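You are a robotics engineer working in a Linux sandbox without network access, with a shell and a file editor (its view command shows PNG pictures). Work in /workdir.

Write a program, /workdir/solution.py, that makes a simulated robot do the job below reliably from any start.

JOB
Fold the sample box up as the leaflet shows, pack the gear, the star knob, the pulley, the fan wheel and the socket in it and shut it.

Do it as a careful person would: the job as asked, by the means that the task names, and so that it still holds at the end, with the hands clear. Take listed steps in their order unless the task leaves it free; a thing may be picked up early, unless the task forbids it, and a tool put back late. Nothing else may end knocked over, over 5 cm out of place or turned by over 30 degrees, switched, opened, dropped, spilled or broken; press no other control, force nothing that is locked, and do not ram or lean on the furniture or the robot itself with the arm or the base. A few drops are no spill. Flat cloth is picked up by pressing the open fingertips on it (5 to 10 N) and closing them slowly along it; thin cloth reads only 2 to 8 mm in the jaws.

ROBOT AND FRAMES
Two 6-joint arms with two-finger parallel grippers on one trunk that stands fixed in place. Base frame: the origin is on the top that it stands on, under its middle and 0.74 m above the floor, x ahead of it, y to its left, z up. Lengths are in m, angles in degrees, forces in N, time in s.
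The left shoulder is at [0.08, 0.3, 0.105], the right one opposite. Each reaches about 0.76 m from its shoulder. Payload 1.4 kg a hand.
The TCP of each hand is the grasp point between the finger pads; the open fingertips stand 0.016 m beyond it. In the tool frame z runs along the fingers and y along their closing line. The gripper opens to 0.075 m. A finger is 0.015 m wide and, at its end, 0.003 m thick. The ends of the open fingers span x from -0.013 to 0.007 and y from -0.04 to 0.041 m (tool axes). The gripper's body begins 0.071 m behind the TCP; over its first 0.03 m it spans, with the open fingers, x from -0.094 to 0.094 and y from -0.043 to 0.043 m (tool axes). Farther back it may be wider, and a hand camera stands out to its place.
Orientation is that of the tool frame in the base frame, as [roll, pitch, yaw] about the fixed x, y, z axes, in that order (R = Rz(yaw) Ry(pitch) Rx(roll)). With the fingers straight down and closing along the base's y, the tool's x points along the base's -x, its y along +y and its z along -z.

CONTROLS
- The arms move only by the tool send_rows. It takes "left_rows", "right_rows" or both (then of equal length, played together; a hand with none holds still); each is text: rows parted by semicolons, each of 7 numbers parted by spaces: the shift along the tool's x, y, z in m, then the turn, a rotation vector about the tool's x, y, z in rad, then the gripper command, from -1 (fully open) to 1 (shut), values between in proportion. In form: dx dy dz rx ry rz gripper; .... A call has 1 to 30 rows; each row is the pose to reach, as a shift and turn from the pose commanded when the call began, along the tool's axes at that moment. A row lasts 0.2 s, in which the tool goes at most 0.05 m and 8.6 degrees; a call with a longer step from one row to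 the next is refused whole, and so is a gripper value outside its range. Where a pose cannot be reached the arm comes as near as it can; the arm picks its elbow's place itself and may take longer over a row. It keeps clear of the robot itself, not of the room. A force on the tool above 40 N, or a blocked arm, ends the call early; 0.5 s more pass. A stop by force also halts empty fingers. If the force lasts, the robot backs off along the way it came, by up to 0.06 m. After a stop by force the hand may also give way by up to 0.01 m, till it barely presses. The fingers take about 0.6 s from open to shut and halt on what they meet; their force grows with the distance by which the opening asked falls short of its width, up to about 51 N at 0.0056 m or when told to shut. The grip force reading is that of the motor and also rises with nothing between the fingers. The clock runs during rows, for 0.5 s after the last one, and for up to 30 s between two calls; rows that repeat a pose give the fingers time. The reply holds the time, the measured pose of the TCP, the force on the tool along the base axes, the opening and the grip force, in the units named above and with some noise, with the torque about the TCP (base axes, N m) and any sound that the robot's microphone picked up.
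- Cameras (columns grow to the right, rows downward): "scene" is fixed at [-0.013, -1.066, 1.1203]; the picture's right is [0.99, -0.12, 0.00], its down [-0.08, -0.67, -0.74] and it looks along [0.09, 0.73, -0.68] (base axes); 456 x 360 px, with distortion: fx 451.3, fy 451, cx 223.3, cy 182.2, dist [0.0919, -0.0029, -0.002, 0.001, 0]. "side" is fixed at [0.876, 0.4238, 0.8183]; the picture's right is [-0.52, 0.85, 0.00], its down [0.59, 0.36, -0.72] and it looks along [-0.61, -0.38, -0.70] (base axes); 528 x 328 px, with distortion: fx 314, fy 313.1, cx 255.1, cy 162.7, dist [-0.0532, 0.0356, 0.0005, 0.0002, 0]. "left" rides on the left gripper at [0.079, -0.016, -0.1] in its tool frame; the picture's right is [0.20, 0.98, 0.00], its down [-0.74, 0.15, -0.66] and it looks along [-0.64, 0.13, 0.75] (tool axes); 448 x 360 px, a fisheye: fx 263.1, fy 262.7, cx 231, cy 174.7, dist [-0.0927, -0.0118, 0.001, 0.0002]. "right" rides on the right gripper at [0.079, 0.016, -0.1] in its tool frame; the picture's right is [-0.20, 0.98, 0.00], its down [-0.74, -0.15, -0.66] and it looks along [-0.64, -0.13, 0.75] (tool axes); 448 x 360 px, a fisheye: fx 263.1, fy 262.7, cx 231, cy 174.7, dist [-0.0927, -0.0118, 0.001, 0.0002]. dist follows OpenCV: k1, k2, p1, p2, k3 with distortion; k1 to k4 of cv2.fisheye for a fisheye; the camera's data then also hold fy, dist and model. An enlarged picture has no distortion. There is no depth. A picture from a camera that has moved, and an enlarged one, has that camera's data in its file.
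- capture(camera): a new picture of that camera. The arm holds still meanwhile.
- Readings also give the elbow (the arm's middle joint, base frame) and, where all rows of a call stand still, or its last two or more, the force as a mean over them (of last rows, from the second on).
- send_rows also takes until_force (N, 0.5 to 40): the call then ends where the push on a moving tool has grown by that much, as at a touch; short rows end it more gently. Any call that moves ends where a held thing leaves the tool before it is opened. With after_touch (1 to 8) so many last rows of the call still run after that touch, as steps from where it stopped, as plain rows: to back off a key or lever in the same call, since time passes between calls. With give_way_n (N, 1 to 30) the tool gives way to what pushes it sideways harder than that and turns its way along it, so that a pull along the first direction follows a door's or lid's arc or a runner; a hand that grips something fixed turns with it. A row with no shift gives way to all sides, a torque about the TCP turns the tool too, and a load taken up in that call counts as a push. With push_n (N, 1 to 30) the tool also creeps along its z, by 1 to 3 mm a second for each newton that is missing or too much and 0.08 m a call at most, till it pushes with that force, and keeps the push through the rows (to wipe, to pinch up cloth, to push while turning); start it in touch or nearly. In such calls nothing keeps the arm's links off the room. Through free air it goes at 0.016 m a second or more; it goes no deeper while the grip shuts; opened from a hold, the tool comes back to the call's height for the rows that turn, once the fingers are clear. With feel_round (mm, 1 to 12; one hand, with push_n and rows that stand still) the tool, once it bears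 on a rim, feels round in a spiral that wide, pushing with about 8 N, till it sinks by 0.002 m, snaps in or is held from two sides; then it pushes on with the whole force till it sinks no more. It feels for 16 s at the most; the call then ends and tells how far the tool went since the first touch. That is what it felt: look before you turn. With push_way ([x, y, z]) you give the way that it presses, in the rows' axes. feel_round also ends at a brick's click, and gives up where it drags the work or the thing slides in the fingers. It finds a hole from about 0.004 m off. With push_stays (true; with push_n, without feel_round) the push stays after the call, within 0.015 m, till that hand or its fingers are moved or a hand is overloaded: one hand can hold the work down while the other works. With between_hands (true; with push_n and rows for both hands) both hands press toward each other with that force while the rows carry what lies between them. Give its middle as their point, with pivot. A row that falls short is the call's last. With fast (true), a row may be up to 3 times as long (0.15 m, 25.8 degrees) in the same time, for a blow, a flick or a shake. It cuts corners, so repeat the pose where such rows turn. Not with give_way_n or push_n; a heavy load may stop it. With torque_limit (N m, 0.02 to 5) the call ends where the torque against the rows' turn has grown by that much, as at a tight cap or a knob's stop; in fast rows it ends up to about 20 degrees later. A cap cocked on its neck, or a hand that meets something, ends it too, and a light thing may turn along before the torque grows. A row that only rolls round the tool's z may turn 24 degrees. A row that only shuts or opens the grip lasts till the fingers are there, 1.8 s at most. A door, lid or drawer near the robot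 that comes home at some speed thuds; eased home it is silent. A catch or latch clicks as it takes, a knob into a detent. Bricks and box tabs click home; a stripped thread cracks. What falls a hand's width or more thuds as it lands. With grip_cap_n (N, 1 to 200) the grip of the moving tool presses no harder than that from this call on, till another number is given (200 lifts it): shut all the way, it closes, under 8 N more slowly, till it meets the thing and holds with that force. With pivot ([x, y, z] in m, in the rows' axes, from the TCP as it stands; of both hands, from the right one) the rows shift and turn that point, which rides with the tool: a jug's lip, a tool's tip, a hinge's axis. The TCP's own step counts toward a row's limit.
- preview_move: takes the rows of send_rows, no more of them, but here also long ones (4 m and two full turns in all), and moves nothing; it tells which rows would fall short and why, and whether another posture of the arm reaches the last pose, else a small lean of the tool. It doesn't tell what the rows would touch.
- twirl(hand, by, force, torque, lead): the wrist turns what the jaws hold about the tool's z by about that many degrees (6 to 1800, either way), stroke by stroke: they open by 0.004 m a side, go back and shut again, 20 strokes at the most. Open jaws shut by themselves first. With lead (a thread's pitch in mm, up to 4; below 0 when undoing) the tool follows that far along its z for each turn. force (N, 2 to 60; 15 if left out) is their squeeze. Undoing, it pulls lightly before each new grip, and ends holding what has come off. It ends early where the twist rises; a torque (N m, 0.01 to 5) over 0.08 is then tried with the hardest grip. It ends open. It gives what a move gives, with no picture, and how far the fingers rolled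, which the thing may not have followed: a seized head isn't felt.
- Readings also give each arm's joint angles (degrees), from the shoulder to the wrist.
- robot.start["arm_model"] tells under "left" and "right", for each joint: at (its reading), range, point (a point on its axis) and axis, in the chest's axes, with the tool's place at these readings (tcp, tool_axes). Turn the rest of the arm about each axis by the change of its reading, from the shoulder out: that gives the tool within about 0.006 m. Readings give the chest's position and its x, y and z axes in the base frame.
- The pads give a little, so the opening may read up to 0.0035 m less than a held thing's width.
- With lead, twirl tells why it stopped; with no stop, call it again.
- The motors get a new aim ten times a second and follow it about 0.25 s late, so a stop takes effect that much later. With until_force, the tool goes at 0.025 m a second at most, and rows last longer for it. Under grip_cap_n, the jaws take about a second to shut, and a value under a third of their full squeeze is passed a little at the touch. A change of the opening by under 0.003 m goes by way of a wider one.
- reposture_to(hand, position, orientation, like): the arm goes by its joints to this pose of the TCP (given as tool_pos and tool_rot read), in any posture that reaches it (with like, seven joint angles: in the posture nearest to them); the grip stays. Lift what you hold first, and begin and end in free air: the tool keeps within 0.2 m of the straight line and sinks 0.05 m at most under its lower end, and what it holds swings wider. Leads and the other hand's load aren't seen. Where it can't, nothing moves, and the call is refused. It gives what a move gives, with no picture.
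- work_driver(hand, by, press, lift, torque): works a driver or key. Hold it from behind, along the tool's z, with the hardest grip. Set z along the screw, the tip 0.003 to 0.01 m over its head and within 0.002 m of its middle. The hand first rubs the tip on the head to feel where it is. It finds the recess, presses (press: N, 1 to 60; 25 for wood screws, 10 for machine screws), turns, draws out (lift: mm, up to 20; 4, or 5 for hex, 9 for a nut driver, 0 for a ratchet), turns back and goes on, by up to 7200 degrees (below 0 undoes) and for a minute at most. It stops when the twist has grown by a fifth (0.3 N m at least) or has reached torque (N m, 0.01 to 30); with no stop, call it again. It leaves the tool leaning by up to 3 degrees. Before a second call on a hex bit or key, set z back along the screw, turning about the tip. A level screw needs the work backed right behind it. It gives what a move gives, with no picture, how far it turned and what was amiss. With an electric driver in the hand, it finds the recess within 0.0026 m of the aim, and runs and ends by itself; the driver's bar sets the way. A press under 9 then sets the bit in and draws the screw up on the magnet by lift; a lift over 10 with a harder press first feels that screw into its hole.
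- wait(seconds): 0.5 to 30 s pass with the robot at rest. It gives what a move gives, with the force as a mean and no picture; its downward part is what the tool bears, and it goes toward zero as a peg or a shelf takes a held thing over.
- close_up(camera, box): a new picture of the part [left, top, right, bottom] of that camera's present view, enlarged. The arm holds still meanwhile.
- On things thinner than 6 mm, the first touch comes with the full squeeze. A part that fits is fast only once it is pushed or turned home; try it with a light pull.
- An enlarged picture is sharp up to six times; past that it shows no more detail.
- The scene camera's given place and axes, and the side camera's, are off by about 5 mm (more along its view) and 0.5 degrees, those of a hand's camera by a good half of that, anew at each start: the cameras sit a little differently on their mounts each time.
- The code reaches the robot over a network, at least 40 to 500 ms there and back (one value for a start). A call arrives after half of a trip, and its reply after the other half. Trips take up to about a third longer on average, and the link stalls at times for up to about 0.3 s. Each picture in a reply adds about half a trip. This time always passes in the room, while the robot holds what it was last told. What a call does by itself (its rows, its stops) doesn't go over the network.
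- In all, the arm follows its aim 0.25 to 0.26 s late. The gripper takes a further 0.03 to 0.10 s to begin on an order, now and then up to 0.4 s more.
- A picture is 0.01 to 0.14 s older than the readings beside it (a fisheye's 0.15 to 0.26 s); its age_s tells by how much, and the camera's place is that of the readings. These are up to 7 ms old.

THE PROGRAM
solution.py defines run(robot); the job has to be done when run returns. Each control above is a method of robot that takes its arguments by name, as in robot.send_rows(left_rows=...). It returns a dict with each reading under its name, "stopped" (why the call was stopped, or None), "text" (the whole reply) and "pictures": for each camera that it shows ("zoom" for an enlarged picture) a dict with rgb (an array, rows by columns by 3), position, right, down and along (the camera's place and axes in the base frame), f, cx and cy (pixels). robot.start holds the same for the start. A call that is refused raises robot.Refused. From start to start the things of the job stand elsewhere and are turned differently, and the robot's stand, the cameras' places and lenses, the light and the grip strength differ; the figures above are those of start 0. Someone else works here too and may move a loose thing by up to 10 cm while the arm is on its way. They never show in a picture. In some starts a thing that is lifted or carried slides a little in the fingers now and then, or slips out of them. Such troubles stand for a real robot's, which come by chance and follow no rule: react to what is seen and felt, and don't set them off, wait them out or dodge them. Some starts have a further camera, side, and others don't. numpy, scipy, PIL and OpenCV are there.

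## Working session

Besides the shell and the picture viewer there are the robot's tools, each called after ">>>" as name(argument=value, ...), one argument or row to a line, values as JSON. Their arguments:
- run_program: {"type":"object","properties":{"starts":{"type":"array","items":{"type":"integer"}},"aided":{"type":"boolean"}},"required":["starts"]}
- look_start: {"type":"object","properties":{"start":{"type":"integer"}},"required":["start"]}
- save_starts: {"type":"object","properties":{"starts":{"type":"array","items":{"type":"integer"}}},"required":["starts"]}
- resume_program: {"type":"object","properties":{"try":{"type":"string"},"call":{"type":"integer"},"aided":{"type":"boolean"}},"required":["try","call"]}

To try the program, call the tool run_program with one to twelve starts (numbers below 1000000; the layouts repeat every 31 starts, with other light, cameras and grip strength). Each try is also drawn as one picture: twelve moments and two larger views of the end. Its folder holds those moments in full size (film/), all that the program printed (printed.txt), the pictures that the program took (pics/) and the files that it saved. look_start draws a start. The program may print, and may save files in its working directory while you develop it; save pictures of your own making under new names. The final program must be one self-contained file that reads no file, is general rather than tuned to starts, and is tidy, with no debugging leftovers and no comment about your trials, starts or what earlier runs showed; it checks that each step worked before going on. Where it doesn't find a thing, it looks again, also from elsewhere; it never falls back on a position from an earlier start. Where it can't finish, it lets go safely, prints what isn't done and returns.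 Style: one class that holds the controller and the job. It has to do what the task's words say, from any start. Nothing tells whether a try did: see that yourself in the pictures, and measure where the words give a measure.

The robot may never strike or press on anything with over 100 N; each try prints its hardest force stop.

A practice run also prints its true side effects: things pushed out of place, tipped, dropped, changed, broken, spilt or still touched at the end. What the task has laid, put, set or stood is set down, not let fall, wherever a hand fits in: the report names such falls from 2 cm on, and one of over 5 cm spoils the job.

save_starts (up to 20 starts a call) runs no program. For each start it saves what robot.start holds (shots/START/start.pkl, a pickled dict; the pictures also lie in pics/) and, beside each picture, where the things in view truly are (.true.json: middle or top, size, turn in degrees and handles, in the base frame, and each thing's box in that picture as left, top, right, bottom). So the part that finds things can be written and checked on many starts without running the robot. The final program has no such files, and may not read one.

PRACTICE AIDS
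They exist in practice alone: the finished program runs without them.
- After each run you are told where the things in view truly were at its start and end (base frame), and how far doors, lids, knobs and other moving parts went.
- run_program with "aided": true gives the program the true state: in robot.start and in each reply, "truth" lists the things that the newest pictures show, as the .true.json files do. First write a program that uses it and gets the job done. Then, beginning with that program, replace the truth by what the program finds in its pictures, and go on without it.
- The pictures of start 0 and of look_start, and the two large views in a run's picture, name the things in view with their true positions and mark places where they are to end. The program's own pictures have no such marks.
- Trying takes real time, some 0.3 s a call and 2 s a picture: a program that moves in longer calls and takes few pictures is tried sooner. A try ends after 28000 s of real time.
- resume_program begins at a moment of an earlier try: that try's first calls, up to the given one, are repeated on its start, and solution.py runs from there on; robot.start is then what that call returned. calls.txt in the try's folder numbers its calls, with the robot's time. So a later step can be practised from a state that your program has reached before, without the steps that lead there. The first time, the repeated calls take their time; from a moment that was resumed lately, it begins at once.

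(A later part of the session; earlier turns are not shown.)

```bash
cd /workdir && cat src/a_geo.py src/c_ctl.py
```

```text
"""Fold a roll-end mailer box, pack five parts in it and shut it.

Lengths are in mm, angles in degrees (joint angles in rad), forces in N. A hand's pose is that of its
fingertips. The box frame lies under the middle of the box's floor, with y toward the lid and z up.
"""
import re
from collections import namedtuple
from copy import copy
from itertools import product

import cv2
import numpy as np
from scipy.ndimage import gaussian_filter, map_coordinates, maximum_filter
from scipy.optimize import least_squares
from scipy.spatial.distance import cdist

X, Y, Z = np.eye(3)


# ---------------------------------------------------------------- poses

def unit(v):
    v = np.asarray(v, float)
    return v / np.linalg.norm(v, axis=-1, keepdims=True)


def cross(a, b):
    return np.array([a[1] * b[2] - a[2] * b[1], a[2] * b[0] - a[0] * b[2], a[0] * b[1] - a[1] * b[0]], float)


def sin(degrees):
    return np.sin(np.radians(degrees))


def cos(degrees):
    return np.cos(np.radians(degrees))


def heading(degrees):
    return np.array([cos(degrees), sin(degrees), 0.0])


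def bearing(v):
    return np.degrees(np.arctan2(v[1], v[0]))


def leaning(toward, lean):
    """The direction that leans from straight down toward a bearing."""
    return heading(toward) * sin(lean) - Z * cos(lean)


def spin(axis, radians):
    """Rotation matrices about coordinate axis 0, 1 or 2."""
    i, j = (axis + 1) % 3, (axis + 2) % 3
    R = np.zeros(np.shape(radians) + (3, 3))
    R[..., axis, axis] = 1
    R[..., i, i] = R[..., j, j] = np.cos(radians)
    R[..., j, i] = np.sin(radians)
    R[..., i, j] = -R[..., j, i]
    return R


def from_rotvec(v):
    return cv2.Rodrigues(np.array(v, float))[0]


def to_rotvec(R):
    return cv2.Rodrigues(np.array(R, float))[0].ravel()


def pose(R=np.eye(3), p=(0, 0, 0)):
    T = np.zeros(np.shape(R)[:-2] + (4, 4))
    T[..., :3, :3], T[..., :3, 3], T[..., 3, 3] = R, p, 1
    return T


def flat_pose(x, y, yaw):
    return pose(spin(2, np.radians(yaw)), (x, y, 0))


def nudge(v):
    """The pose made of a shift and a rotation vector."""
    return pose(from_rotvec(v[3:]), v[:3])


def tool(p, z=-Z, x=X):
    """A hand's pose: fingertips at p, fingers along z, the camera's side toward x."""
    z = unit(z)
    x = unit(x - z * (x @ z))
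    return pose(np.array([x, cross(z, x), z]).T, p)


def ray(angle):
    """A direction in the box's long section: 0 is toward its front, 90 is up."""
    return Z * sin(angle) - Y * cos(angle)


def shifted(T, d):
    return pose(T[:3, :3], T[:3, 3] + d)


def apply(T, points):
    return np.asarray(points, float) @ T[:3, :3].T + T[:3, 3]


def blend(A, B, t):
    return pose(A[:3, :3] @ from_rotvec(t * to_rotvec(A[:3, :3].T @ B[:3, :3])), A[:3, 3] + t * (B[:3, 3] - A[:3, 3]))


def apart(A, B):
    """Distance and angle between two poses."""
    return np.linalg.norm(A[:3, 3] - B[:3, 3]), np.degrees(np.linalg.norm(to_rotvec(A[:3, :3].T @ B[:3, :3])))


inv = np.linalg.inv


# ---------------------------------------------------------------- the arms

Arm = namedtuple('Arm', 'sign foot offsets')

HANDS = ('left', 'right')
OTHER = {'left': 'right', 'right': 'left'}
SIGN = {'left': 1, 'right': -1}
FOOT = {hand: np.array([60.0, 300.0 * sign, 0.0]) for hand, sign in SIGN.items()}
NOMINAL = {hand: Arm(sign, pose(p=FOOT[hand]), np.zeros(6)) for hand, sign in SIGN.items()}
FOOT_TILT = np.array([0, 0, 0, 0, np.radians(-0.85), 0])
LIMITS = np.radians([[-148, 173], [-38, 118], [26, 175], [-88, 88], [2, 178], [-118, 118]])
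STIFFNESS = np.array([100, 270, 270, 20, 20, 15]) * 1000.0
SHOULDER = np.array([20, 0, 105.2])
UPPER_ARM, FOREARM, BEND, WRIST_LINK = 264.0, np.hypot(245, 60), np.arctan2(60, 245), 74.0
WRIST = np.array([-44.1, 0, -182.3])
FLIP = np.diag([-1.0, 1, -1])
TIP_TO_TCP = pose(p=(0, 0, -16))
OPEN = 75.0


def ball_row(link, first, last, count):
    return [(link, *ball) for ball in np.linspace(first, last, count)]


# Balls (link, x, y, z, radius) that cover upper arm, forearm, wrist and hand, without the fingers.
BALLS = np.array(
    ball_row(0, (0, 0, 0, 45), (264, 0, 0, 45), 2) + ball_row(0, (50, 0, 0, 33), (215, 0, 0, 33), 5)
    + ball_row(1, (50, 0, 60, 44), (245, 0, 60, 46), 2) + ball_row(1, (90, 0, 60, 36), (210, 0, 60, 36), 4)
    + ball_row(1, (50, 0, 12, 41), (130, 0, 32, 41), 3)
    + [(2, 0, 0, 0, 42), (2, 42, 0, 0, 38), (2, 70, 0, 0, 41), (2, 42, 0, 42, 30)]
    + ball_row(3, (-44, 0, -150, 33), (-44, 0, -105, 33), 3) + [(3, -85, 0, -105, 20)]
    + [(3, x, y, -85, 18) for x in (-82, -56, -30, -6) for y in (-32, 0, 32)]
    + ball_row(3, (5, 0, -122, 9), (60, 0, -122, 9), 5) + [(3, 82, 0, -120, 22)])
RADII = BALLS[:, 4]
POST = np.array([(42 if z < 110 else 28) * heading(a) + z * Z for a in range(-90, 91, 60) for z in range(10, 300, 32)])
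FIXED_BALLS = np.array([(0, 0, z, 45 if z < 50 else 22) for z in range(10, 800, 22)]
                       + [(*FOOT[hand][:2], z, 48) for hand in HANDS for z in (25, 65)])
FINGER_BALLS = np.array([(0, 1, -5, 8), (-5, 2, -16, 13), (-13, 4, -31, 20), (-20, 8, -52, 26), (-55, 12, -66, 22), (-12, 22, -80, 24)])
FINGER_OUTLINE = np.array([(-35.1, 0, -39), (-6.8, 0, 0), (6.5, 0, 0), (6.5, 2, 0), (7, 6.9, -30)])
FINGER_CORNERS = np.array([(x, y * side, z) for x, y, z in ((6, 2, 0), (-6, 2, 0), (7, 6.5, -30), (-34, 3, -30)) for side in (1, -1)])


def link_poses(arm, q):
    """Poses of upper arm, forearm, wrist and fingertips for the motors' angles q (..., 6)."""
    q1, q2, q3, q4, q5, q6 = np.moveaxis(q + arm.offsets, -1, 0)
    swing = arm.foot[:3, :3] @ spin(2, -arm.sign * q1)

    def along(pitch, length):
        return (swing @ spin(1, pitch))[..., 2] * length

    shoulder = arm.foot[:3, 3] + swing @ SHOULDER
    elbow = shoulder + along(q2, UPPER_ARM)
    wrist = elbow + along(q2 + q3 - BEND, FOREARM) + along(q2 + q3 + q4, WRIST_LINK)
    pitched = swing @ spin(1, q2 + q3 + q4 - np.pi)
    R = pitched @ spin(0, arm.sign * (q5 - np.pi / 2)) @ spin(2, arm.sign * q6) @ FLIP
    return np.stack([pose(swing @ spin(1, q2 - np.pi / 2), shoulder), pose(swing @ spin(1, q2 + q3 - np.pi / 2), elbow),
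                     pose(pitched, wrist), pose(R, wrist - R @ WRIST)], -3)


def forward(arm, q):
    return link_poses(arm, q)[..., 3, :, :]


def inverse(arm, T):
    """The motors' angles for fingertip poses T (..., 4, 4); out of reach, the elbow is straighter than its limit."""
    T = inv(arm.foot) @ T
    x, y, z = np.moveaxis(T[..., :3, :3] @ WRIST + T[..., :3, 3], -1, 0)
    swing = np.arctan2(y, x)
    M = spin(2, -swing) @ T[..., :3, :3] @ FLIP
    pitch = (np.arctan2(M[..., 0, 2], M[..., 2, 2]) + 1.4 * np.pi) % (2 * np.pi) - 0.4 * np.pi
    out = np.hypot(x, y) - WRIST_LINK * np.sin(pitch) - SHOULDER[0]
    up = z - WRIST_LINK * np.cos(pitch) - SHOULDER[2]
    stretch = (out ** 2 + up ** 2 - UPPER_ARM ** 2 - FOREARM ** 2) / (2 * UPPER_ARM * FOREARM)
    elbow = np.arccos(np.clip(stretch, -1, 1))
    q2 = np.arctan2(out, up) - np.arctan2(FOREARM * np.sin(elbow), UPPER_ARM + FOREARM * np.cos(elbow))
    q3 = elbow + BEND
    return np.stack([-arm.sign * swing, q2, q3, pitch - q2 - q3,
                     np.pi / 2 - arm.sign * np.arcsin(np.clip(M[..., 1, 2], -1, 1)),
                     arm.sign * np.arctan2(M[..., 1, 0], M[..., 1, 1])], -1) - arm.offsets


def joint_room(q):
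    return np.minimum(q - LIMITS[:, 0], LIMITS[:, 1] - q).min(-1)


def give(arm, q, force):
    """How far the soft joints give when the fingertips exert this force."""
    tips = forward(arm, q + np.vstack([np.zeros(6), 1e-4 * np.eye(6)]))[:, :3, 3]
    return (tips[1:] - tips[0]) @ force / 1e-4 / STIFFNESS


def ball_centres(arm, q):
    links = link_poses(arm, q)[..., BALLS[:, 0].astype(int), :3, :]
    return (links[..., :3] @ BALLS[:, 1:4, None])[..., 0] + links[..., 3]


def bulk(arm, q):
    """An arm's balls, both where they truly are and where the robot's own guard takes them to be: (..., 2, balls, 3)."""
    return np.stack([ball_centres(model, q) for model in (arm, NOMINAL[HANDS[arm.sign < 0]])], -3)


def bulk_gap(many, others):
    """Least gap between each bulk in many and all the bulks in others."""
    gaps = []
    for mine, theirs in zip(np.moveaxis(many, -3, 0), np.moveaxis(others, -3, 0)):
        theirs = theirs.reshape(-1, 3)
        distance = cdist(mine.reshape(-1, 3), theirs) - np.tile(RADII, len(theirs) // len(RADII))
        gaps.append((distance.min(1).reshape(mine.shape[:-1]) - RADII).min(-1))
    return np.minimum(*gaps)


def own_gap(balls):
    """Least gap between an arm's hand and its upper arm, for each set of balls."""
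    hand, upper = BALLS[:, 0] == 3, BALLS[:, 0] == 0
    distance = np.linalg.norm(balls[:, hand, None] - balls[:, None, upper], axis=-1)
    return (distance - RADII[hand, None] - RADII[upper]).min((1, 2))


def hand_gap(T, width, points):
    """Least gap between the points and the fingers and palm, for each pose in T (n, 4, 4)."""
    x, y, z = np.moveaxis((points - T[:, None, :3, 3]) @ T[:, :3, :3], -1, 0)
    half = np.reshape(width, (-1, 1)) / 2
    y = np.abs(y) - half
    finger = [z, -z - 75, x - 7, (-x - np.interp(-z, [0, 50, 68], [7, 55, 97])) * 0.74,
              y - np.interp(-z, [0, 28, 50, 72], [2.5, 6.5, 17, 27]), -y - 9 * (half < 2)]
    palm = [z + 70, -z - 112, x - 9, -x - 100, y - np.maximum(30, 47 - half)]
    return np.minimum(np.max(finger, 0), np.max(palm, 0)).min(-1)


# ---------------------------------------------------------------- the box

CARD = 3.0
Panel = namedtuple('Panel', 'parent hinge out outline')


def panel(parent, hinge, out, outline, side=0):
    """A panel in the flat blank. With side -1 or 1 it is a left or right one, else outline is its right half."""
    if not side:
        outline = outline + [(-x, y) for x, y in outline[::-1]]
    mirror = np.array([side or 1, 1, 1])
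    outline = np.array([(x, y, CARD / 2) for x, y in outline])[::side or 1]
    return Panel(parent, mirror * (*hinge, CARD / 2), mirror * (*out, 0.0), mirror * outline)


PANELS = {
    'floor': panel(None, (0, 76.5), (0, -1), [(86.5, -76.5), (86.5, 76.5)]),
    'front wall': panel('floor', (0, -76.5), (0, -1), [(86.5, -121.7), (86.5, -76.5)]),
    'wall top': panel('front wall', (0, -121.7), (0, -1), [(83.5, -128.4), (83.5, -121.7)]),
    'inner wall': panel('wall top', (0, -128.4), (0, -1),
                        [(33, -170.5), (34, -173.5), (65, -173.5), (66, -170.5), (81.5, -170.5), (83.5, -128.4)]),
    'back wall': panel('floor', (0, 76.5), (0, 1), [(86.5, 76.5), (86.5, 121.6)]),
    'lid': panel('back wall', (0, 121.6), (0, 1), [(82, 121.6), (82, 264.5)]),
    'lid flap': panel('lid', (0, 264.5), (0, 1), [(78, 264.5), (65, 300.5)]),
}
for _name, _side in (('left', -1), ('right', 1)):
    PANELS[f'{_name} side'] = panel(
        'floor', (86.5, 0), (1, 0), [(86.5, -73.2), (132, -73.2), (132, 73.2), (86.5, 73.2)], _side)
    PANELS[f'{_name} front ear'] = panel(
        f'{_name} side', (110, -73.2), (0, -1),
        [(89.5, -73.2), (90, -131), (120, -131), (130.5, -112.5), (130.5, -73.2)], _side)
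    PANELS[f'{_name} back ear'] = panel(
        f'{_name} side', (110, 73.2), (0, 1),
        [(130.5, 73.2), (130, 106.5), (119.5, 124.7), (89.5, 124.7), (89.5, 73.2)], _side)
    PANELS[f'{_name} lid wing'] = panel(
        'lid', (82, 204), (1, 0),
        [(82, 127), (92, 129.5), (101, 137), (110, 149.5), (118.5, 166.5), (118.5, 242), (82, 256.5)], _side)

FLAT = dict.fromkeys(PANELS, 0.0)
TRAY = ['left side', 'right side', 'left front ear', 'right front ear', 'front wall', 'wall top', 'inner wall']
LIFTED = 12

# Where each part goes in the box.
SPOTS = {'gear': (-46, 33), 'star knob': (46, 33), 'pulley': (-46, -29), 'fan wheel': (46, -29), 'socket': (0, 2)}
PART_HEIGHT, BOARD_HEIGHT = 18.0, 8.0


def panel_poses(folds):
    """How each panel has moved from its place in the flat blank. The floor's angle is its tilt about its rear edge."""
    poses = {}
    for name, p in PANELS.items():
        R = from_rotvec(cross(p.out, Z) * np.radians(folds[name]))
        poses[name] = poses.get(p.parent, np.eye(4)) @ pose(R, p.hinge - R @ p.hinge)
    return poses


def reach_of(name):
    """How far a panel extends from its crease."""
    p = PANELS[name]
    return ((p.outline - p.hinge) @ p.out).max()


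def family(name):
    """A panel and all that hang on it."""
    return [name] + [n for child, p in PANELS.items() if p.parent == name for n in family(child)]


def dots_on(outline):
    """Points all over a panel."""
    rim = [np.linspace(a, b, int(np.linalg.norm(b - a) / 9) + 1, endpoint=False)
           for a, b in zip(outline, np.roll(outline, -1, 0))]
    (x0, y0, _), (x1, y1, _) = outline.min(0), outline.max(0)
    inside = [(x, y, CARD / 2) for x, y in product(np.arange(x0, x1, 16), np.arange(y0, y1, 16))
              if cv2.pointPolygonTest(outline[:, :2].astype(np.float32), (x, y), True) > 5]
    return np.vstack(rim + inside)


DOTS = {name: dots_on(p.outline) for name, p in PANELS.items()}


def crease_moment(name, angle):
    """The moment (N mm) with which a crease resists being folded this far for the first time."""
    stiffness = 68 if name.endswith('ear') else 210 if name.endswith('wing') else 130 if name.endswith('flap') else 250
    return stiffness * np.radians(0.4 * angle + 7)


def sprung_back(angle):
    """Where a panel comes to rest after it was folded this far."""
    return 0.62 * (angle - 12)


# ---------------------------------------------------------------- the controller and the job

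Way = namedtuple('Way', 'pose width force', defaults=(0.0, np.zeros(3)))
Option = namedtuple('Option', 'cost hand ways choice')
Rated = namedtuple('Rated', 'merit option bulk')
Plan = namedtuple('Plan', 'merit work hold result mishaps', defaults=((),))
Task = namedtuple('Task', 'what step done')

HOVER = 70.0
CARRY_GRIP = 22
WORK_MIDDLE = np.array([300.0, -10, 0])
DETOURS = np.random.default_rng(0).normal(0, 0.35, (240, 6))


def moved(way, d):
    return way._replace(pose=shifted(way.pose, d))


def astride(rear_tip, lean, width, force, side, slant, along):
    """A way with the jaws closing in the box's long section, given by the fingertip nearer to the lid."""
    fingers, slant = leaning(90, lean), slant * np.interp(abs(lean), [0, 40], [0.5, 1])
    middle = rear_tip - leaning(90, lean + 90) * width / 2 - fingers * 6 * abs(sin(slant)) + X * along
    return Way(tool(middle, fingers * cos(slant) + X * sin(slant), side * X), width, force)


class Trouble(Exception):
    """A step could not be done."""


class BoxPacker:
    def __init__(self, robot):
        self.robot = robot
        self.reading = robot.start
        self.arms = dict(NOMINAL)
        self.first_postures = {hand: self.joints(hand) for hand in HANDS}
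        self.commanded = {hand: self.read_pose(hand) for hand in HANDS}
        self.aim = {hand: Way(self.read_pose(hand), self.width(hand)) for hand in HANDS}
        self.holder = None
        self.box = np.eye(4)
        self.folds = dict(FLAT)
        self.outward, self.edge = X, np.inf
< truncated lines 379-435 >
...rt = reply['stopped'] or '', any(key.startswith(f'{hand} hand out of reach') for key in reply)
            self.commanded[hand] = self.read_pose(hand) if stop or short else goal
            if stop:
                self.commanded[OTHER[hand]] = self.read_pose(OTHER[hand])
                if self.aim[OTHER[hand]].force.any():
                    self.follow(OTHER[hand], [self.aimed(OTHER[hand])])
            if 'left the tool' in stop and not self.load and not short:
                rows = rows[int((re.findall(r'row (\d+)', stop) or [30])[0]) - 1:]
            elif stop or short:
                self.aim[hand] = Way(forward(self.arms[hand], self.joints(hand)), width)
                if 'until_force' in options:
                    return
                raise Trouble(f'the {hand} arm was stopped: {stop or "out of reach"}')
            else:
                rows = rows[30:]

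    def follow(self, hand, ways, speed=20, turn=6.5, dwell=1, **options):
        """Takes the fingertips straight from way to way (box frame), aiming past by what the joints give."""
        rows, last = [], self.aim[hand]
        for way in ways:
            way = Way(self.box @ way.pose, way.width, self.box[:3, :3] @ way.force)
            length, angle = apart(last.pose @ TIP_TO_TCP, way.pose @ TIP_TO_TCP)
            count = int(max(length / speed, angle / turn, np.linalg.norm(way.force - last.force) / 3)) + 1
            for t in np.arange(1, count + 1) / count:
                q = inverse(self.arms[hand], blend(last.pose, way.pose, t))
                q = q + give(self.arms[hand], q, last.force + t * (way.force - last.force))
                if joint_room(q) < -0.02:
                    raise Trouble(f'the {hand} arm cannot reach')
                rows.append((q, last.width + t * (way.width - last.width)))
            last = way
        self.aim[hand] = last
        self.send(hand, rows + rows[-1:] * dwell, **options)

    def aimed(self, hand):
        """The way that a hand was last sent to, in the box frame."""
        aim = self.aim[hand]
        return Way(inv(self.box) @ aim.pose, aim.width, aim.force @ self.box[:3, :3])

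    def trim(self, hand, most=4.0):
        """Pushes harder or less hard, by a few newtons at most, till the fingertips are where they were sent."""
        way = self.aimed(hand)
        push, q = unit(way.force), self.joints(hand)
        gives = (inv(self.box) @ forward(self.arms[hand], q + give(self.arms[hand], q, self.box[:3, :3] @ push)) - self.tip(hand))[:3, 3] @ push
        extra = 0.0
        for _ in range(3):
            lag = (way.pose - self.tip(hand))[:3, 3] @ push
            if abs(lag) < 1.2 or abs(extra) >= most:
                break
            extra = np.clip(extra + lag / gives, -most, most)
            self.follow(hand, [way._replace(force=way.force + extra * push)])
        return 1 + extra / np.linalg.norm(way.force)

    def grip(self, hand, width, force=200, dwell=3):
        self.aim[hand] = self.aim[hand]._replace(width=width)
        self.follow(hand, [self.aimed(hand)], dwell=dwell, grip_cap_n=force)

    def obstacles(self, without=(), folds=None, move=np.eye(4)):
        """Points on the card that stands off the table, on the parts and on the robot's post, in the base frame."""
        poses = panel_poses({**self.folds, **(folds or {})})
        points = np.vstack([apply(self.box @ move @ poses[name], DOTS[name]) for name in PANELS if name not in without])
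        tops = [part.place + 18 * heading(a) + PART_HEIGHT * Z for name, part in self.parts.items()
                if name not in without and name != self.load for a in range(0, 360, 45)]
        return np.vstack([points[points[:, 2] > 6], *tops, POST])

    def comfort(self, hand, q, width, points):
        """For each posture in q (n, 6): 1 if it has room all round, below 0 if it is impossible."""
        balls = ball_centres(self.arms[hand], q)
        low = balls[..., 2] - RADII
        hands, width = forward(self.arms[hand], q), np.broadcast_to(width, len(q))
        post = np.c_[np.hypot(balls[..., 0], balls[..., 1]) - RADII - np.where(low < 120, 55, 30),
                     np.hypot(hands[:, 0, 3], hands[:, 1, 3]) - width / 2 - 65]
        table = np.maximum(low, balls @ self.outward - RADII - self.edge)[:, BALLS[:, 0] > 0]
        score = np.min([(joint_room(q) - 0.03) / 0.15, post.min(1) / 25, table.min(1) / 15,
                        (own_gap(balls) - 28) / 25], 0)
        open_ones = np.flatnonzero(score > 0)
        for some in np.array_split(open_ones, len(open_ones) // 100 + 1) if len(open_ones) else ():
            fingers = hand_gap(hands[some], width[some], points) - CARD / 2
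            arm = (cdist(balls[some].reshape(-1, 3), points).min(1).reshape(len(some), -1) - RADII).min(1)
            score[some] = np.min([score[some], fingers / 8, arm / 15], 0)
        return np.minimum(score, 1)

    def leg(self, hand, start, goal, width):
        """Joint angles along a free way between two postures, straight or over one more posture, or None."""
        points, others = self.obstacles(), self.bulk(OTHER[hand])
        detours = sorted(product((0, -20, 20), (0, -12, -25, -40), (0, -15, -30, 15), (0, -25), (0,), (0,)), key=np.linalg.norm)
        vias = [(start + goal) / 2 + np.radians(detour) for detour in detours]
        vias += [start + t * (goal - start) + detour for t, detour in zip(np.arange(len(DETOURS)) % 9 / 8, DETOURS)]
        best, best_score = None, 0
        for via in vias:
            q = np.vstack([np.linspace(start, via, 9), np.linspace(via, goal, 9)[1:]])
            score = self.comfort(hand, q, width, points)
            tips = forward(self.arms[hand], q)[:, :3, 3]
            if self.load:
                score = np.minimum(score, (cdist(tips + 12 * Z, points).min(1) - 24) / 12)
            score = np.min([score, (bulk_gap(bulk(self.arms[hand], q), others) - 6) / 25, (tips[:, 2] - 12 - width / 5) / 30], 0)
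            ends = np.clip(np.interp(range(17), [0, 4, 12, 16], [score[0], 1, 1, score[-1]]), 0.01, 1)
            score = ((score + 0.01 - np.minimum(score[[0, -1]].min(), 0)) / ends).min()
            if score > best_score:
                best, best_score = (start, via, goal), score
            if score > 0.7:
                break
        return best

    def route(self, hand, goal, width):
        """Like leg, from where the arm is and if need be by way of its parking place."""
        start, hub = inverse(self.arms[hand], np.array([self.aim[hand].pose, shifted(self.parking(hand), 50 * Z)]))
        width = max(width, self.width(hand))
        if direct := self.leg(hand, start, goal, width):
            return direct
        first, second = self.leg(hand, start, hub, width), self.leg(hand, hub, goal, width)
        return first and second and first + second[1:]

    def travel(self, hand, goal, width):
        """Swings the arm by its joints to a fingertip pose (base frame), clear of everything known."""
        distance, angle = apart(self.commanded[hand], self.read_pose(hand))
        if distance > 9 or angle > 2.5:
            self.note(f'RESYNC {distance} {angle}')
            self.commanded[hand] = self.read_pose(hand)
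            self.aim[hand] = self.aim[hand]._replace(pose=self.box @ self.tip(hand))
        stops = self.route(hand, inverse(self.arms[hand], goal), width)
        if stops is None:
            raise Trouble(f'no free way for the {hand} arm')
        rows = []
        for a, b in zip(stops, stops[1:]):
            path = forward(self.arms[hand], np.linspace(a, b, 13)) @ TIP_TO_TCP
            steps = np.array([apart(A, B) for A, B in zip(path, path[1:])])
            rows += [(q, width) for q in np.linspace(a, b, int(12 * (steps / (44, 7.8)).max()) + 2)[1:]]
        self.aim[hand] = Way(goal, width)
        self.send(hand, rows + rows[-1:], grip_cap_n=CARRY_GRIP if self.load else 200)

    def parking(self, hand):
        return tool((330, 370 * SIGN[hand], 140), leaning(15 * SIGN[hand], 20), -X)

    def park(self, hand):
        if hand == self.holder:
            self.let_go()
        if apart(self.aim[hand].pose, self.parking(hand))[0] > 5:
            self.travel(hand, self.parking(hand), 0)

    # ------------------------------------------------------------ choosing hands and postures

    def rate(self, options, scenes):
        """The possible options, best first. scenes gives the obstacles for each way; the last one serves for the rest."""
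        rated = []
        for hand in HANDS:
            own = [option for option in options if option.hand == hand]
            if not own:
                continue
            q = inverse(self.arms[hand], self.box @ np.array([[way.pose for way in option.ways] for option in own]))
            score = np.where(joint_room(q).min(1) > 0, 1.0, -1.0)
            for k in range(q.shape[1]):
                left = np.flatnonzero(score > 0)
                widths = [own[i].ways[k].width for i in left]
                score[left] = np.minimum(score[left], self.comfort(hand, q[left, k], widths, scenes[min(k, len(scenes) - 1)]))
            merit = score - [option.cost for option in own] + self.whim * self.dice.uniform(-1, 1, len(own))
            rated += [Rated(merit[i], own[i], bulk(self.arms[hand], q[i])) for i in np.flatnonzero(score > 0)]
        return sorted(rated, key=lambda r: -r.merit)

    def paired(self, work, partners, result):
        """The plan with the best pair of a rated way to work and a rated posture of the other arm."""
        best, best_merit = None, -np.inf
        for worker in work[:60]:
            free = [p for p in partners if p.option.hand != worker.option.hand][:150]
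            if not free or worker.merit + free[0].merit <= best_merit:
                continue
            gaps = bulk_gap(np.array([p.bulk for p in free]), worker.bulk).min(1)
            for partner, gap in zip(free, gaps):
                merit = worker.merit + partner.merit - max(0, 35 - gap) / 20
                if gap > 10 and merit > best_merit:
                    best, best_merit = Plan(min(worker.merit, partner.merit + 0.2), worker.option, partner.option, result), merit
        if best is None:
            raise Trouble('no posture was found for the arms')
        return best

    def clear_away(self, hand, option):
        """Parks a hand if it is near where the other one is going to be."""
        arm = self.arms[option.hand]
        postures = inverse(arm, self.box @ np.array([way.pose for way in option.ways]))
        if bulk_gap(bulk(arm, postures), self.bulk(hand)).min() < 45:
            self.park(hand)

    def approach(self, hand, way):
        """Travels to a way (box frame); the other arm makes room unless it holds the box."""
        goal = self.box @ way.pose
        if self.holder != OTHER[hand] and self.route(hand, inverse(self.arms[hand], goal), way.width) is None:
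            self.park(OTHER[hand])
        self.travel(hand, goal, way.width)

    def alone(self, options, scenes, result):
        """The plan with the best of the options for one hand."""
        rated = self.rate(options, scenes)
        if not rated:
            raise Trouble('no posture was found for the arm')
        return Plan(rated[0].merit, rated[0].option, None, result)

    def with_holder(self, options, scenes, result, spots, stages, leans=(15, 30), towards=(180, 135, 225, 90, 270)):
        """Like alone, but the other hand presses on one of the spots, clear of the folds in stages."""
        holds = []
        for (rank, spot), hand in product(enumerate(spots), HANDS):
            home = bearing(apply(inv(self.box), FOOT[hand])[:2] - spot)
            slants = [(0, 0)] + list(product(towards, leans))
            for (toward, lean), roll in product(slants, (0, 50, -50, 95, -95)):
                down = tool((*spot, CARD), leaning(home + toward, lean), heading(home + roll))
                ways = [Way(shifted(down, HOVER * Z)), Way(down, 0, -18 * Z)]
                holds.append(Option(rank / 30 + lean / 150 + abs(roll) / 2000, hand, ways, (toward, lean, roll)))
        if self.holder and np.hypot(*(self.tip(self.holder)[:2, 3] - spots).T).min() < 25:
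            holds.append(Option(-0.3, self.holder, [self.aimed(self.holder)] * 2, 'stay'))
        points = np.vstack([self.obstacles(folds=folds) for folds in [{}] + stages])
        return self.paired(self.rate(options, scenes), self.rate(holds, [self.obstacles(), points]), result)

    def take_up(self, plan):
        """Sets the holding hand down and brings the working hand to its first way, checking that the box has stayed."""
        work, hold, planned = plan.work, plan.hold, self.box

        def arrive(option):
            self.approach(option.hand, option.ways[0])
            self.look()
            if np.abs(apply(inv(planned) @ self.box, PANELS['floor'].outline) - PANELS['floor'].outline).max() > 14:
                raise Trouble('the box has been moved')

        if hold is None:
            self.let_go()
            self.clear_away(OTHER[work.hand], work)
        elif hold.choice != 'stay':
            self.let_go()
            self.clear_away(work.hand, hold)
            arrive(hold)
            down = hold.ways[1]
            self.holder = hold.hand
            self.follow(hold.hand, [Way(shifted(down.pose, height * Z)) for height in (6, 5, 0)] + [down])
        arrive(work)

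    def let_go(self):
        """Lifts the hand that holds the box down."""
        if self.holder:
            hand, self.holder = self.holder, None
            down = self.aimed(hand).pose
            self.follow(hand, [Way(down), Way(shifted(down, HOVER * Z))], dwell=0)

    def lift_out(self, hand):
        """Takes a hand out of the work, from wherever it is."""
        if hand == self.holder:
            self.let_go()
        here, width = self.tip(hand), min(OPEN, self.width(hand) + 10) * (self.width(hand) > 1)
        if here[2, 3] > 60 and hand_gap((self.box @ here)[None], width, self.obstacles())[0] > 10:
            return
        for back in (35, 15, 0):
            out = here @ pose(p=-back * Z)
            up = shifted(out, max(10, HOVER - out[2, 3]) * Z)
            if joint_room(inverse(self.arms[hand], self.box @ np.array([out, up]))).min() > 0:
                self.aim[hand] = self.aim[hand]._replace(width=width)
                self.follow(hand, [Way(T, width) for T in (here, here, out, up)], speed=12)
                return

    def with_both(self, action):
        """Does something with each hand, the holding one last. One that is hindered tries again after the other."""
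        waiting = sorted(HANDS, key=lambda hand: hand == self.holder)
        for _ in range(4):
            if waiting:
                hand = waiting.pop(0)
                try:
                    action(hand)
                except Trouble:
                    waiting.append(hand)

    def back_off(self):
        self.with_both(self.lift_out)
        self.load = None
```

```bash
cd /workdir && sed -n 30,105p src/c_ctl.py; cat src/g_job.py
```

```text
class BoxPacker:
    def __init__(self, robot):
        self.robot = robot
        self.reading = robot.start
        self.arms = dict(NOMINAL)
        self.first_postures = {hand: self.joints(hand) for hand in HANDS}
        self.commanded = {hand: self.read_pose(hand) for hand in HANDS}
        self.aim = {hand: Way(self.read_pose(hand), self.width(hand)) for hand in HANDS}
        self.holder = None
        self.box = np.eye(4)
        self.folds = dict(FLAT)
        self.outward, self.edge = X, np.inf
        self.board = None
        self.parts = {}
        self.load = None
        self.clicks = 0
        self.locked = set()
        self.whim = 0.0
        self.dice = np.random.default_rng(0)
        self.lenses = robot.start['pictures']
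        self.greys = {camera: grey_of(picture['rgb']) for camera, picture in self.lenses.items()}
        self.fixed = [camera for camera in self.lenses if camera not in HANDS]
        self.mounts = {camera: camera_pose(picture) for camera, picture in self.lenses.items()}
        self.mounts.update({hand: inv(self.read_pose(hand)) @ self.mounts[hand] for hand in HANDS})

    # ------------------------------------------------------------ readings

    def read_pose(self, hand):
        roll, pitch, yaw = np.radians(self.reading[f'{hand}_tool_rot'])
        R = spin(2, yaw) @ spin(1, pitch) @ spin(0, roll)
        return pose(R, np.multiply(self.reading[f'{hand}_tool_pos'], 1000)) @ inv(TIP_TO_TCP)

    def joints(self, hand):
        return inverse(NOMINAL[hand], self.read_pose(hand))

    def bulk(self, hand):
        return bulk(self.arms[hand], self.joints(hand))

    def tip(self, hand):
        """Where the fingertips truly are, in the box frame."""
        return inv(self.box) @ forward(self.arms[hand], self.joints(hand))

    def width(self, hand):
        return self.reading[f'{hand}_width'] * 1000

    def call(self, control, **arguments):
        reply = getattr(self.robot, control)(**arguments)
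        if 'left_tool_pos' in reply:
            self.reading = reply
        self.clicks += str(reply.get('heard')).count('click')
        return reply

    # ------------------------------------------------------------ moving

    def send(self, hand, rows, **options):
        """Plays rows of (joint angles, width). A stop leaves both hands commanded to where they stand."""
        while rows:
            start = inverse(NOMINAL[hand], self.commanded[hand])
            length, angle = apart(self.commanded[hand] @ TIP_TO_TCP, forward(NOMINAL[hand], rows[0][0]) @ TIP_TO_TCP)
            if length > 48 or angle > 8.3:
                rows = [(q, rows[0][1]) for q in np.linspace(start, rows[0][0], int(max(length / 20, angle / 4)) + 2)[1:-1]] + rows
            origin, text = inv(self.commanded[hand] @ TIP_TO_TCP), []
            for q, width in rows[:30]:
                goal = forward(NOMINAL[hand], q)
                step = origin @ goal @ TIP_TO_TCP
                numbers = [*step[:3, 3] / 1000, *to_rotvec(step[:3, :3]), np.clip(1 - 2 * width / OPEN, -1, 1)]
                text.append(' '.join(f'{n:.6f}' for n in numbers))
            reply = self.call('send_rows', **{f'{hand}_rows': ';'.join(text)}, **options)
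            stop, short = reply['stopped'] or '', any(key.startswith(f'{hand} hand out of reach') for key in reply)
            self.commanded[hand] = self.read_pose(hand) if stop or short else goal
            if stop:
                self.commanded[OTHER[hand]] = self.read_pose(OTHER[hand])
                if self.aim[OTHER[hand]].force.any():
                    self.follow(OTHER[hand], [self.aimed(OTHER[hand])])

    # ------------------------------------------------------------ the job

    def inside(self, box):
        """How far the box's middle is from the table's edge."""
        return self.edge - self.outward @ box[:3, 3]

    def askew(self, box):
        """How far the box's front is from facing the table's edge."""
        return abs(bearing(-self.outward @ box[:3, :3] @ spin(2, np.pi / 2)))

    def edge_stations(self, inside):
        """Poses with the box's front toward the table's edge, those that both arms reach best first."""
        along = cross(Z, self.outward)
        middle = self.outward * (self.edge - inside) + along * (along @ WORK_MIDDLE)
        return [flat_pose(*(middle + along * shift)[:2], bearing(along)) for shift in sorted(range(-180, 181, 30), key=abs)]

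    def table_stations(self, yaws):
        """Poses with the tray on the table."""
        shifts = sorted(product(range(-60, 61, 30), range(-90, 31, 30)), key=np.linalg.norm)
        stations = [flat_pose(*(WORK_MIDDLE[:2] + (10, -15) + shift), yaw) for shift, yaw in product(shifts, yaws)]
        return [box for box in stations if self.inside(box) > 68]

    def board_gap(self, goal):
        """How near the card comes to the board on its way to a pose."""
        poses = panel_poses({**self.folds, 'floor': 0.0})
        dots = np.vstack([apply(poses[name], DOTS[name][::3]) for name in PANELS])
        points = np.vstack([apply(blend(self.box, goal, t), dots[dots[:, 2] < 35]) for t in (0.25, 0.5, 0.75, 1)])[:, :2]
        outward = unit(self.board + np.roll(self.board, 1, 0) - 2 * self.board.mean(0))
        return (points @ outward.T - (self.board * outward).sum(1)).max(1).min()

    def rehearse(self, station, tasks):
        """The least merit of the plans that would bring the box to a station and do the tasks there."""
        trial, merit = copy(self), 1.0
        trial.folds, trial.holder = dict(self.folds), None
        try:
            if station is not self.box:
                merit = min(self.board_gap(station) / 15, next(trial.slide(station)).merit + 0.2)
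                trial.box, trial.folds['floor'], trial.parts = station, 0.0, self.parts_with_box_at(station)
            for task in tasks:
                while merit > 0 and not task.done(trial):
                    plan = next(task.step(trial))
                    merit = min(merit, plan.merit + 0.3)
                    if plan.result.items() <= trial.folds.items():
                        break
                    trial.folds.update(plan.result)
        except Trouble:
            return 0
        return merit

    def parts_with_box_at(self, box):
        return {name: part._replace(place=apply(box @ inv(self.box), part.place)) if self.packed(name) else part
                for name, part in self.parts.items()}

    def best_station(self, stations, tasks):
        best, best_merit = None, 0
        for rank, station in enumerate(stations):
            if best_merit > 0.6 - rank / 25:
                break
            merit = self.rehearse(station, tasks)
            self.note(f'station {station[:2, 3]} {bearing(station[:, 0]):.0f} merit {merit:.2f}')
            if merit > best_merit:
                best, best_merit = station, merit
        if best is None:
            raise Trouble('no place was found to work at')
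        return best

    def perform(self, step):
        """Does one step and looks at what came of it, also when it is cut short."""
        plan = next(step)
        self.take_up(plan)
        before = {name: self.folds[name] for name in plan.result}
        others = [{**before, **mishap} for mishap in plan.mishaps] or [
            {name: angle * most / max(plan.result.values()) for name, angle in plan.result.items()} for most in range(0, 112, 3)]
        try:
            next(step, None)
        except Trouble:
            self.back_off()
            self.look([before] + others)
            raise
        self.folds.update(plan.result)
        self.look([] if self.locked >= set(plan.result) else [plan.result, before] + others)

    def work_through(self, tasks, stations=lambda: [], suits=lambda: True):
        """Does tasks in turn, each till it is seen to be done, first moving the box to where they can be done."""
        settled = False
        for k, task in enumerate(tasks):
            for attempt in range(7):
                if task.done(self):
                    break
                self.whim = 0.06 * max(0, attempt - 1)
                try:
                    if not (settled and suits()) and stations():
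                        station = self.best_station(([self.box] if suits() else []) + stations(), tasks[k:])
                        if station is not self.box:
                            self.perform(self.slide(station))
                        settled = True
                    if suits():
                        self.perform(task.step(self))
                except Trouble as trouble:
                    print(f'{task.what}: {trouble}')
                    settled = False
                    self.back_off()
                    self.with_both(self.park)
            if not task.done(self):
                raise Trouble(f'could not {task.what}')
            self.mark(task.what)

    def stages(self):
        """The job in the leaflet's order: tasks, the stations to do them at, and whether the box's pose suits them."""
        def lift(name):
            return Task(f'lift the {name}', lambda job: job.prise(name), lambda job: job.folds[name] >= LIFTED)

        def fold(name, top, seconds, least):
            return Task(f'fold the {name}', lambda job: job.stand_up(name, top, seconds), lambda job: job.folds[name] >= least)

        def ear(name, top, least):
            return Task(f'fold the {name}', lambda job: job.fold_ear(name, top), lambda job: job.folds[name] >= least)

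        def pack(name):
            return Task(f'pack the {name}', lambda job: job.pack(name), lambda job: job.packed(name))

        def at_edge(inside, leeway):
            return abs(self.inside(self.box) - inside) < leeway and self.askew(self.box) < leeway

        def on_table():
            return self.folds['floor'] < 5 and self.inside(self.box) > 55

        near, far = sorted(('left side', 'right side'), key=lambda name: np.linalg.norm(apply(self.box, PANELS[name].hinge)))
        wings = ('left lid wing', 'right lid wing')
        front = [ear('right front ear', 135, 64), ear('left front ear', 135, 64),
                 Task('crease the inner wall', BoxPacker.crease_front, lambda job: job.folds['wall top'] > 35),
                 Task('raise the front wall', BoxPacker.raise_front, lambda job: job.folds['front wall'] > 32),
                 Task('roll the inner wall home', BoxPacker.roll_front, lambda job: 'inner wall' in job.locked)]
        back = Task('fold the back wall', BoxPacker.fold_back, lambda job: job.folds['back wall'] > 25)
        shut = Task('shut the lid', BoxPacker.shut_lid, lambda job: job.folds['back wall'] + job.folds['lid'] > 168)
        return [([fold(far, 147, 12, 78)],),
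                ([fold(near, 147, 12, 78)], lambda: self.edge_stations(101)),
                (front, lambda: self.edge_stations(101), lambda: at_edge(101, 7)),
                ([ear('left back ear', 145, 72), ear('right back ear', 145, 72), back] + [lift(name) for name in (*wings, 'lid flap')]
                 + [fold(name, 162, 3, 84) for name in wings] + [fold('lid flap', 102, 1, 42)],
                 lambda: self.edge_stations(12), lambda: self.folds['floor'] > 25 or at_edge(15, 20)),
                ([pack(name) for name in SPOTS], lambda: self.table_stations((0, 40, 80)), on_table),
                ([shut], lambda: self.table_stations((0, -15, 15)), on_table)]

    def do_job(self):
        try:
            self.survey()
            for stage in self.stages():
                self.work_through(*stage)
        except Trouble as trouble:
            print(f'Not finished: {trouble}.')
        self.back_off()
        self.with_both(self.park)


def run(robot):
    BoxPacker(robot).do_job()
```

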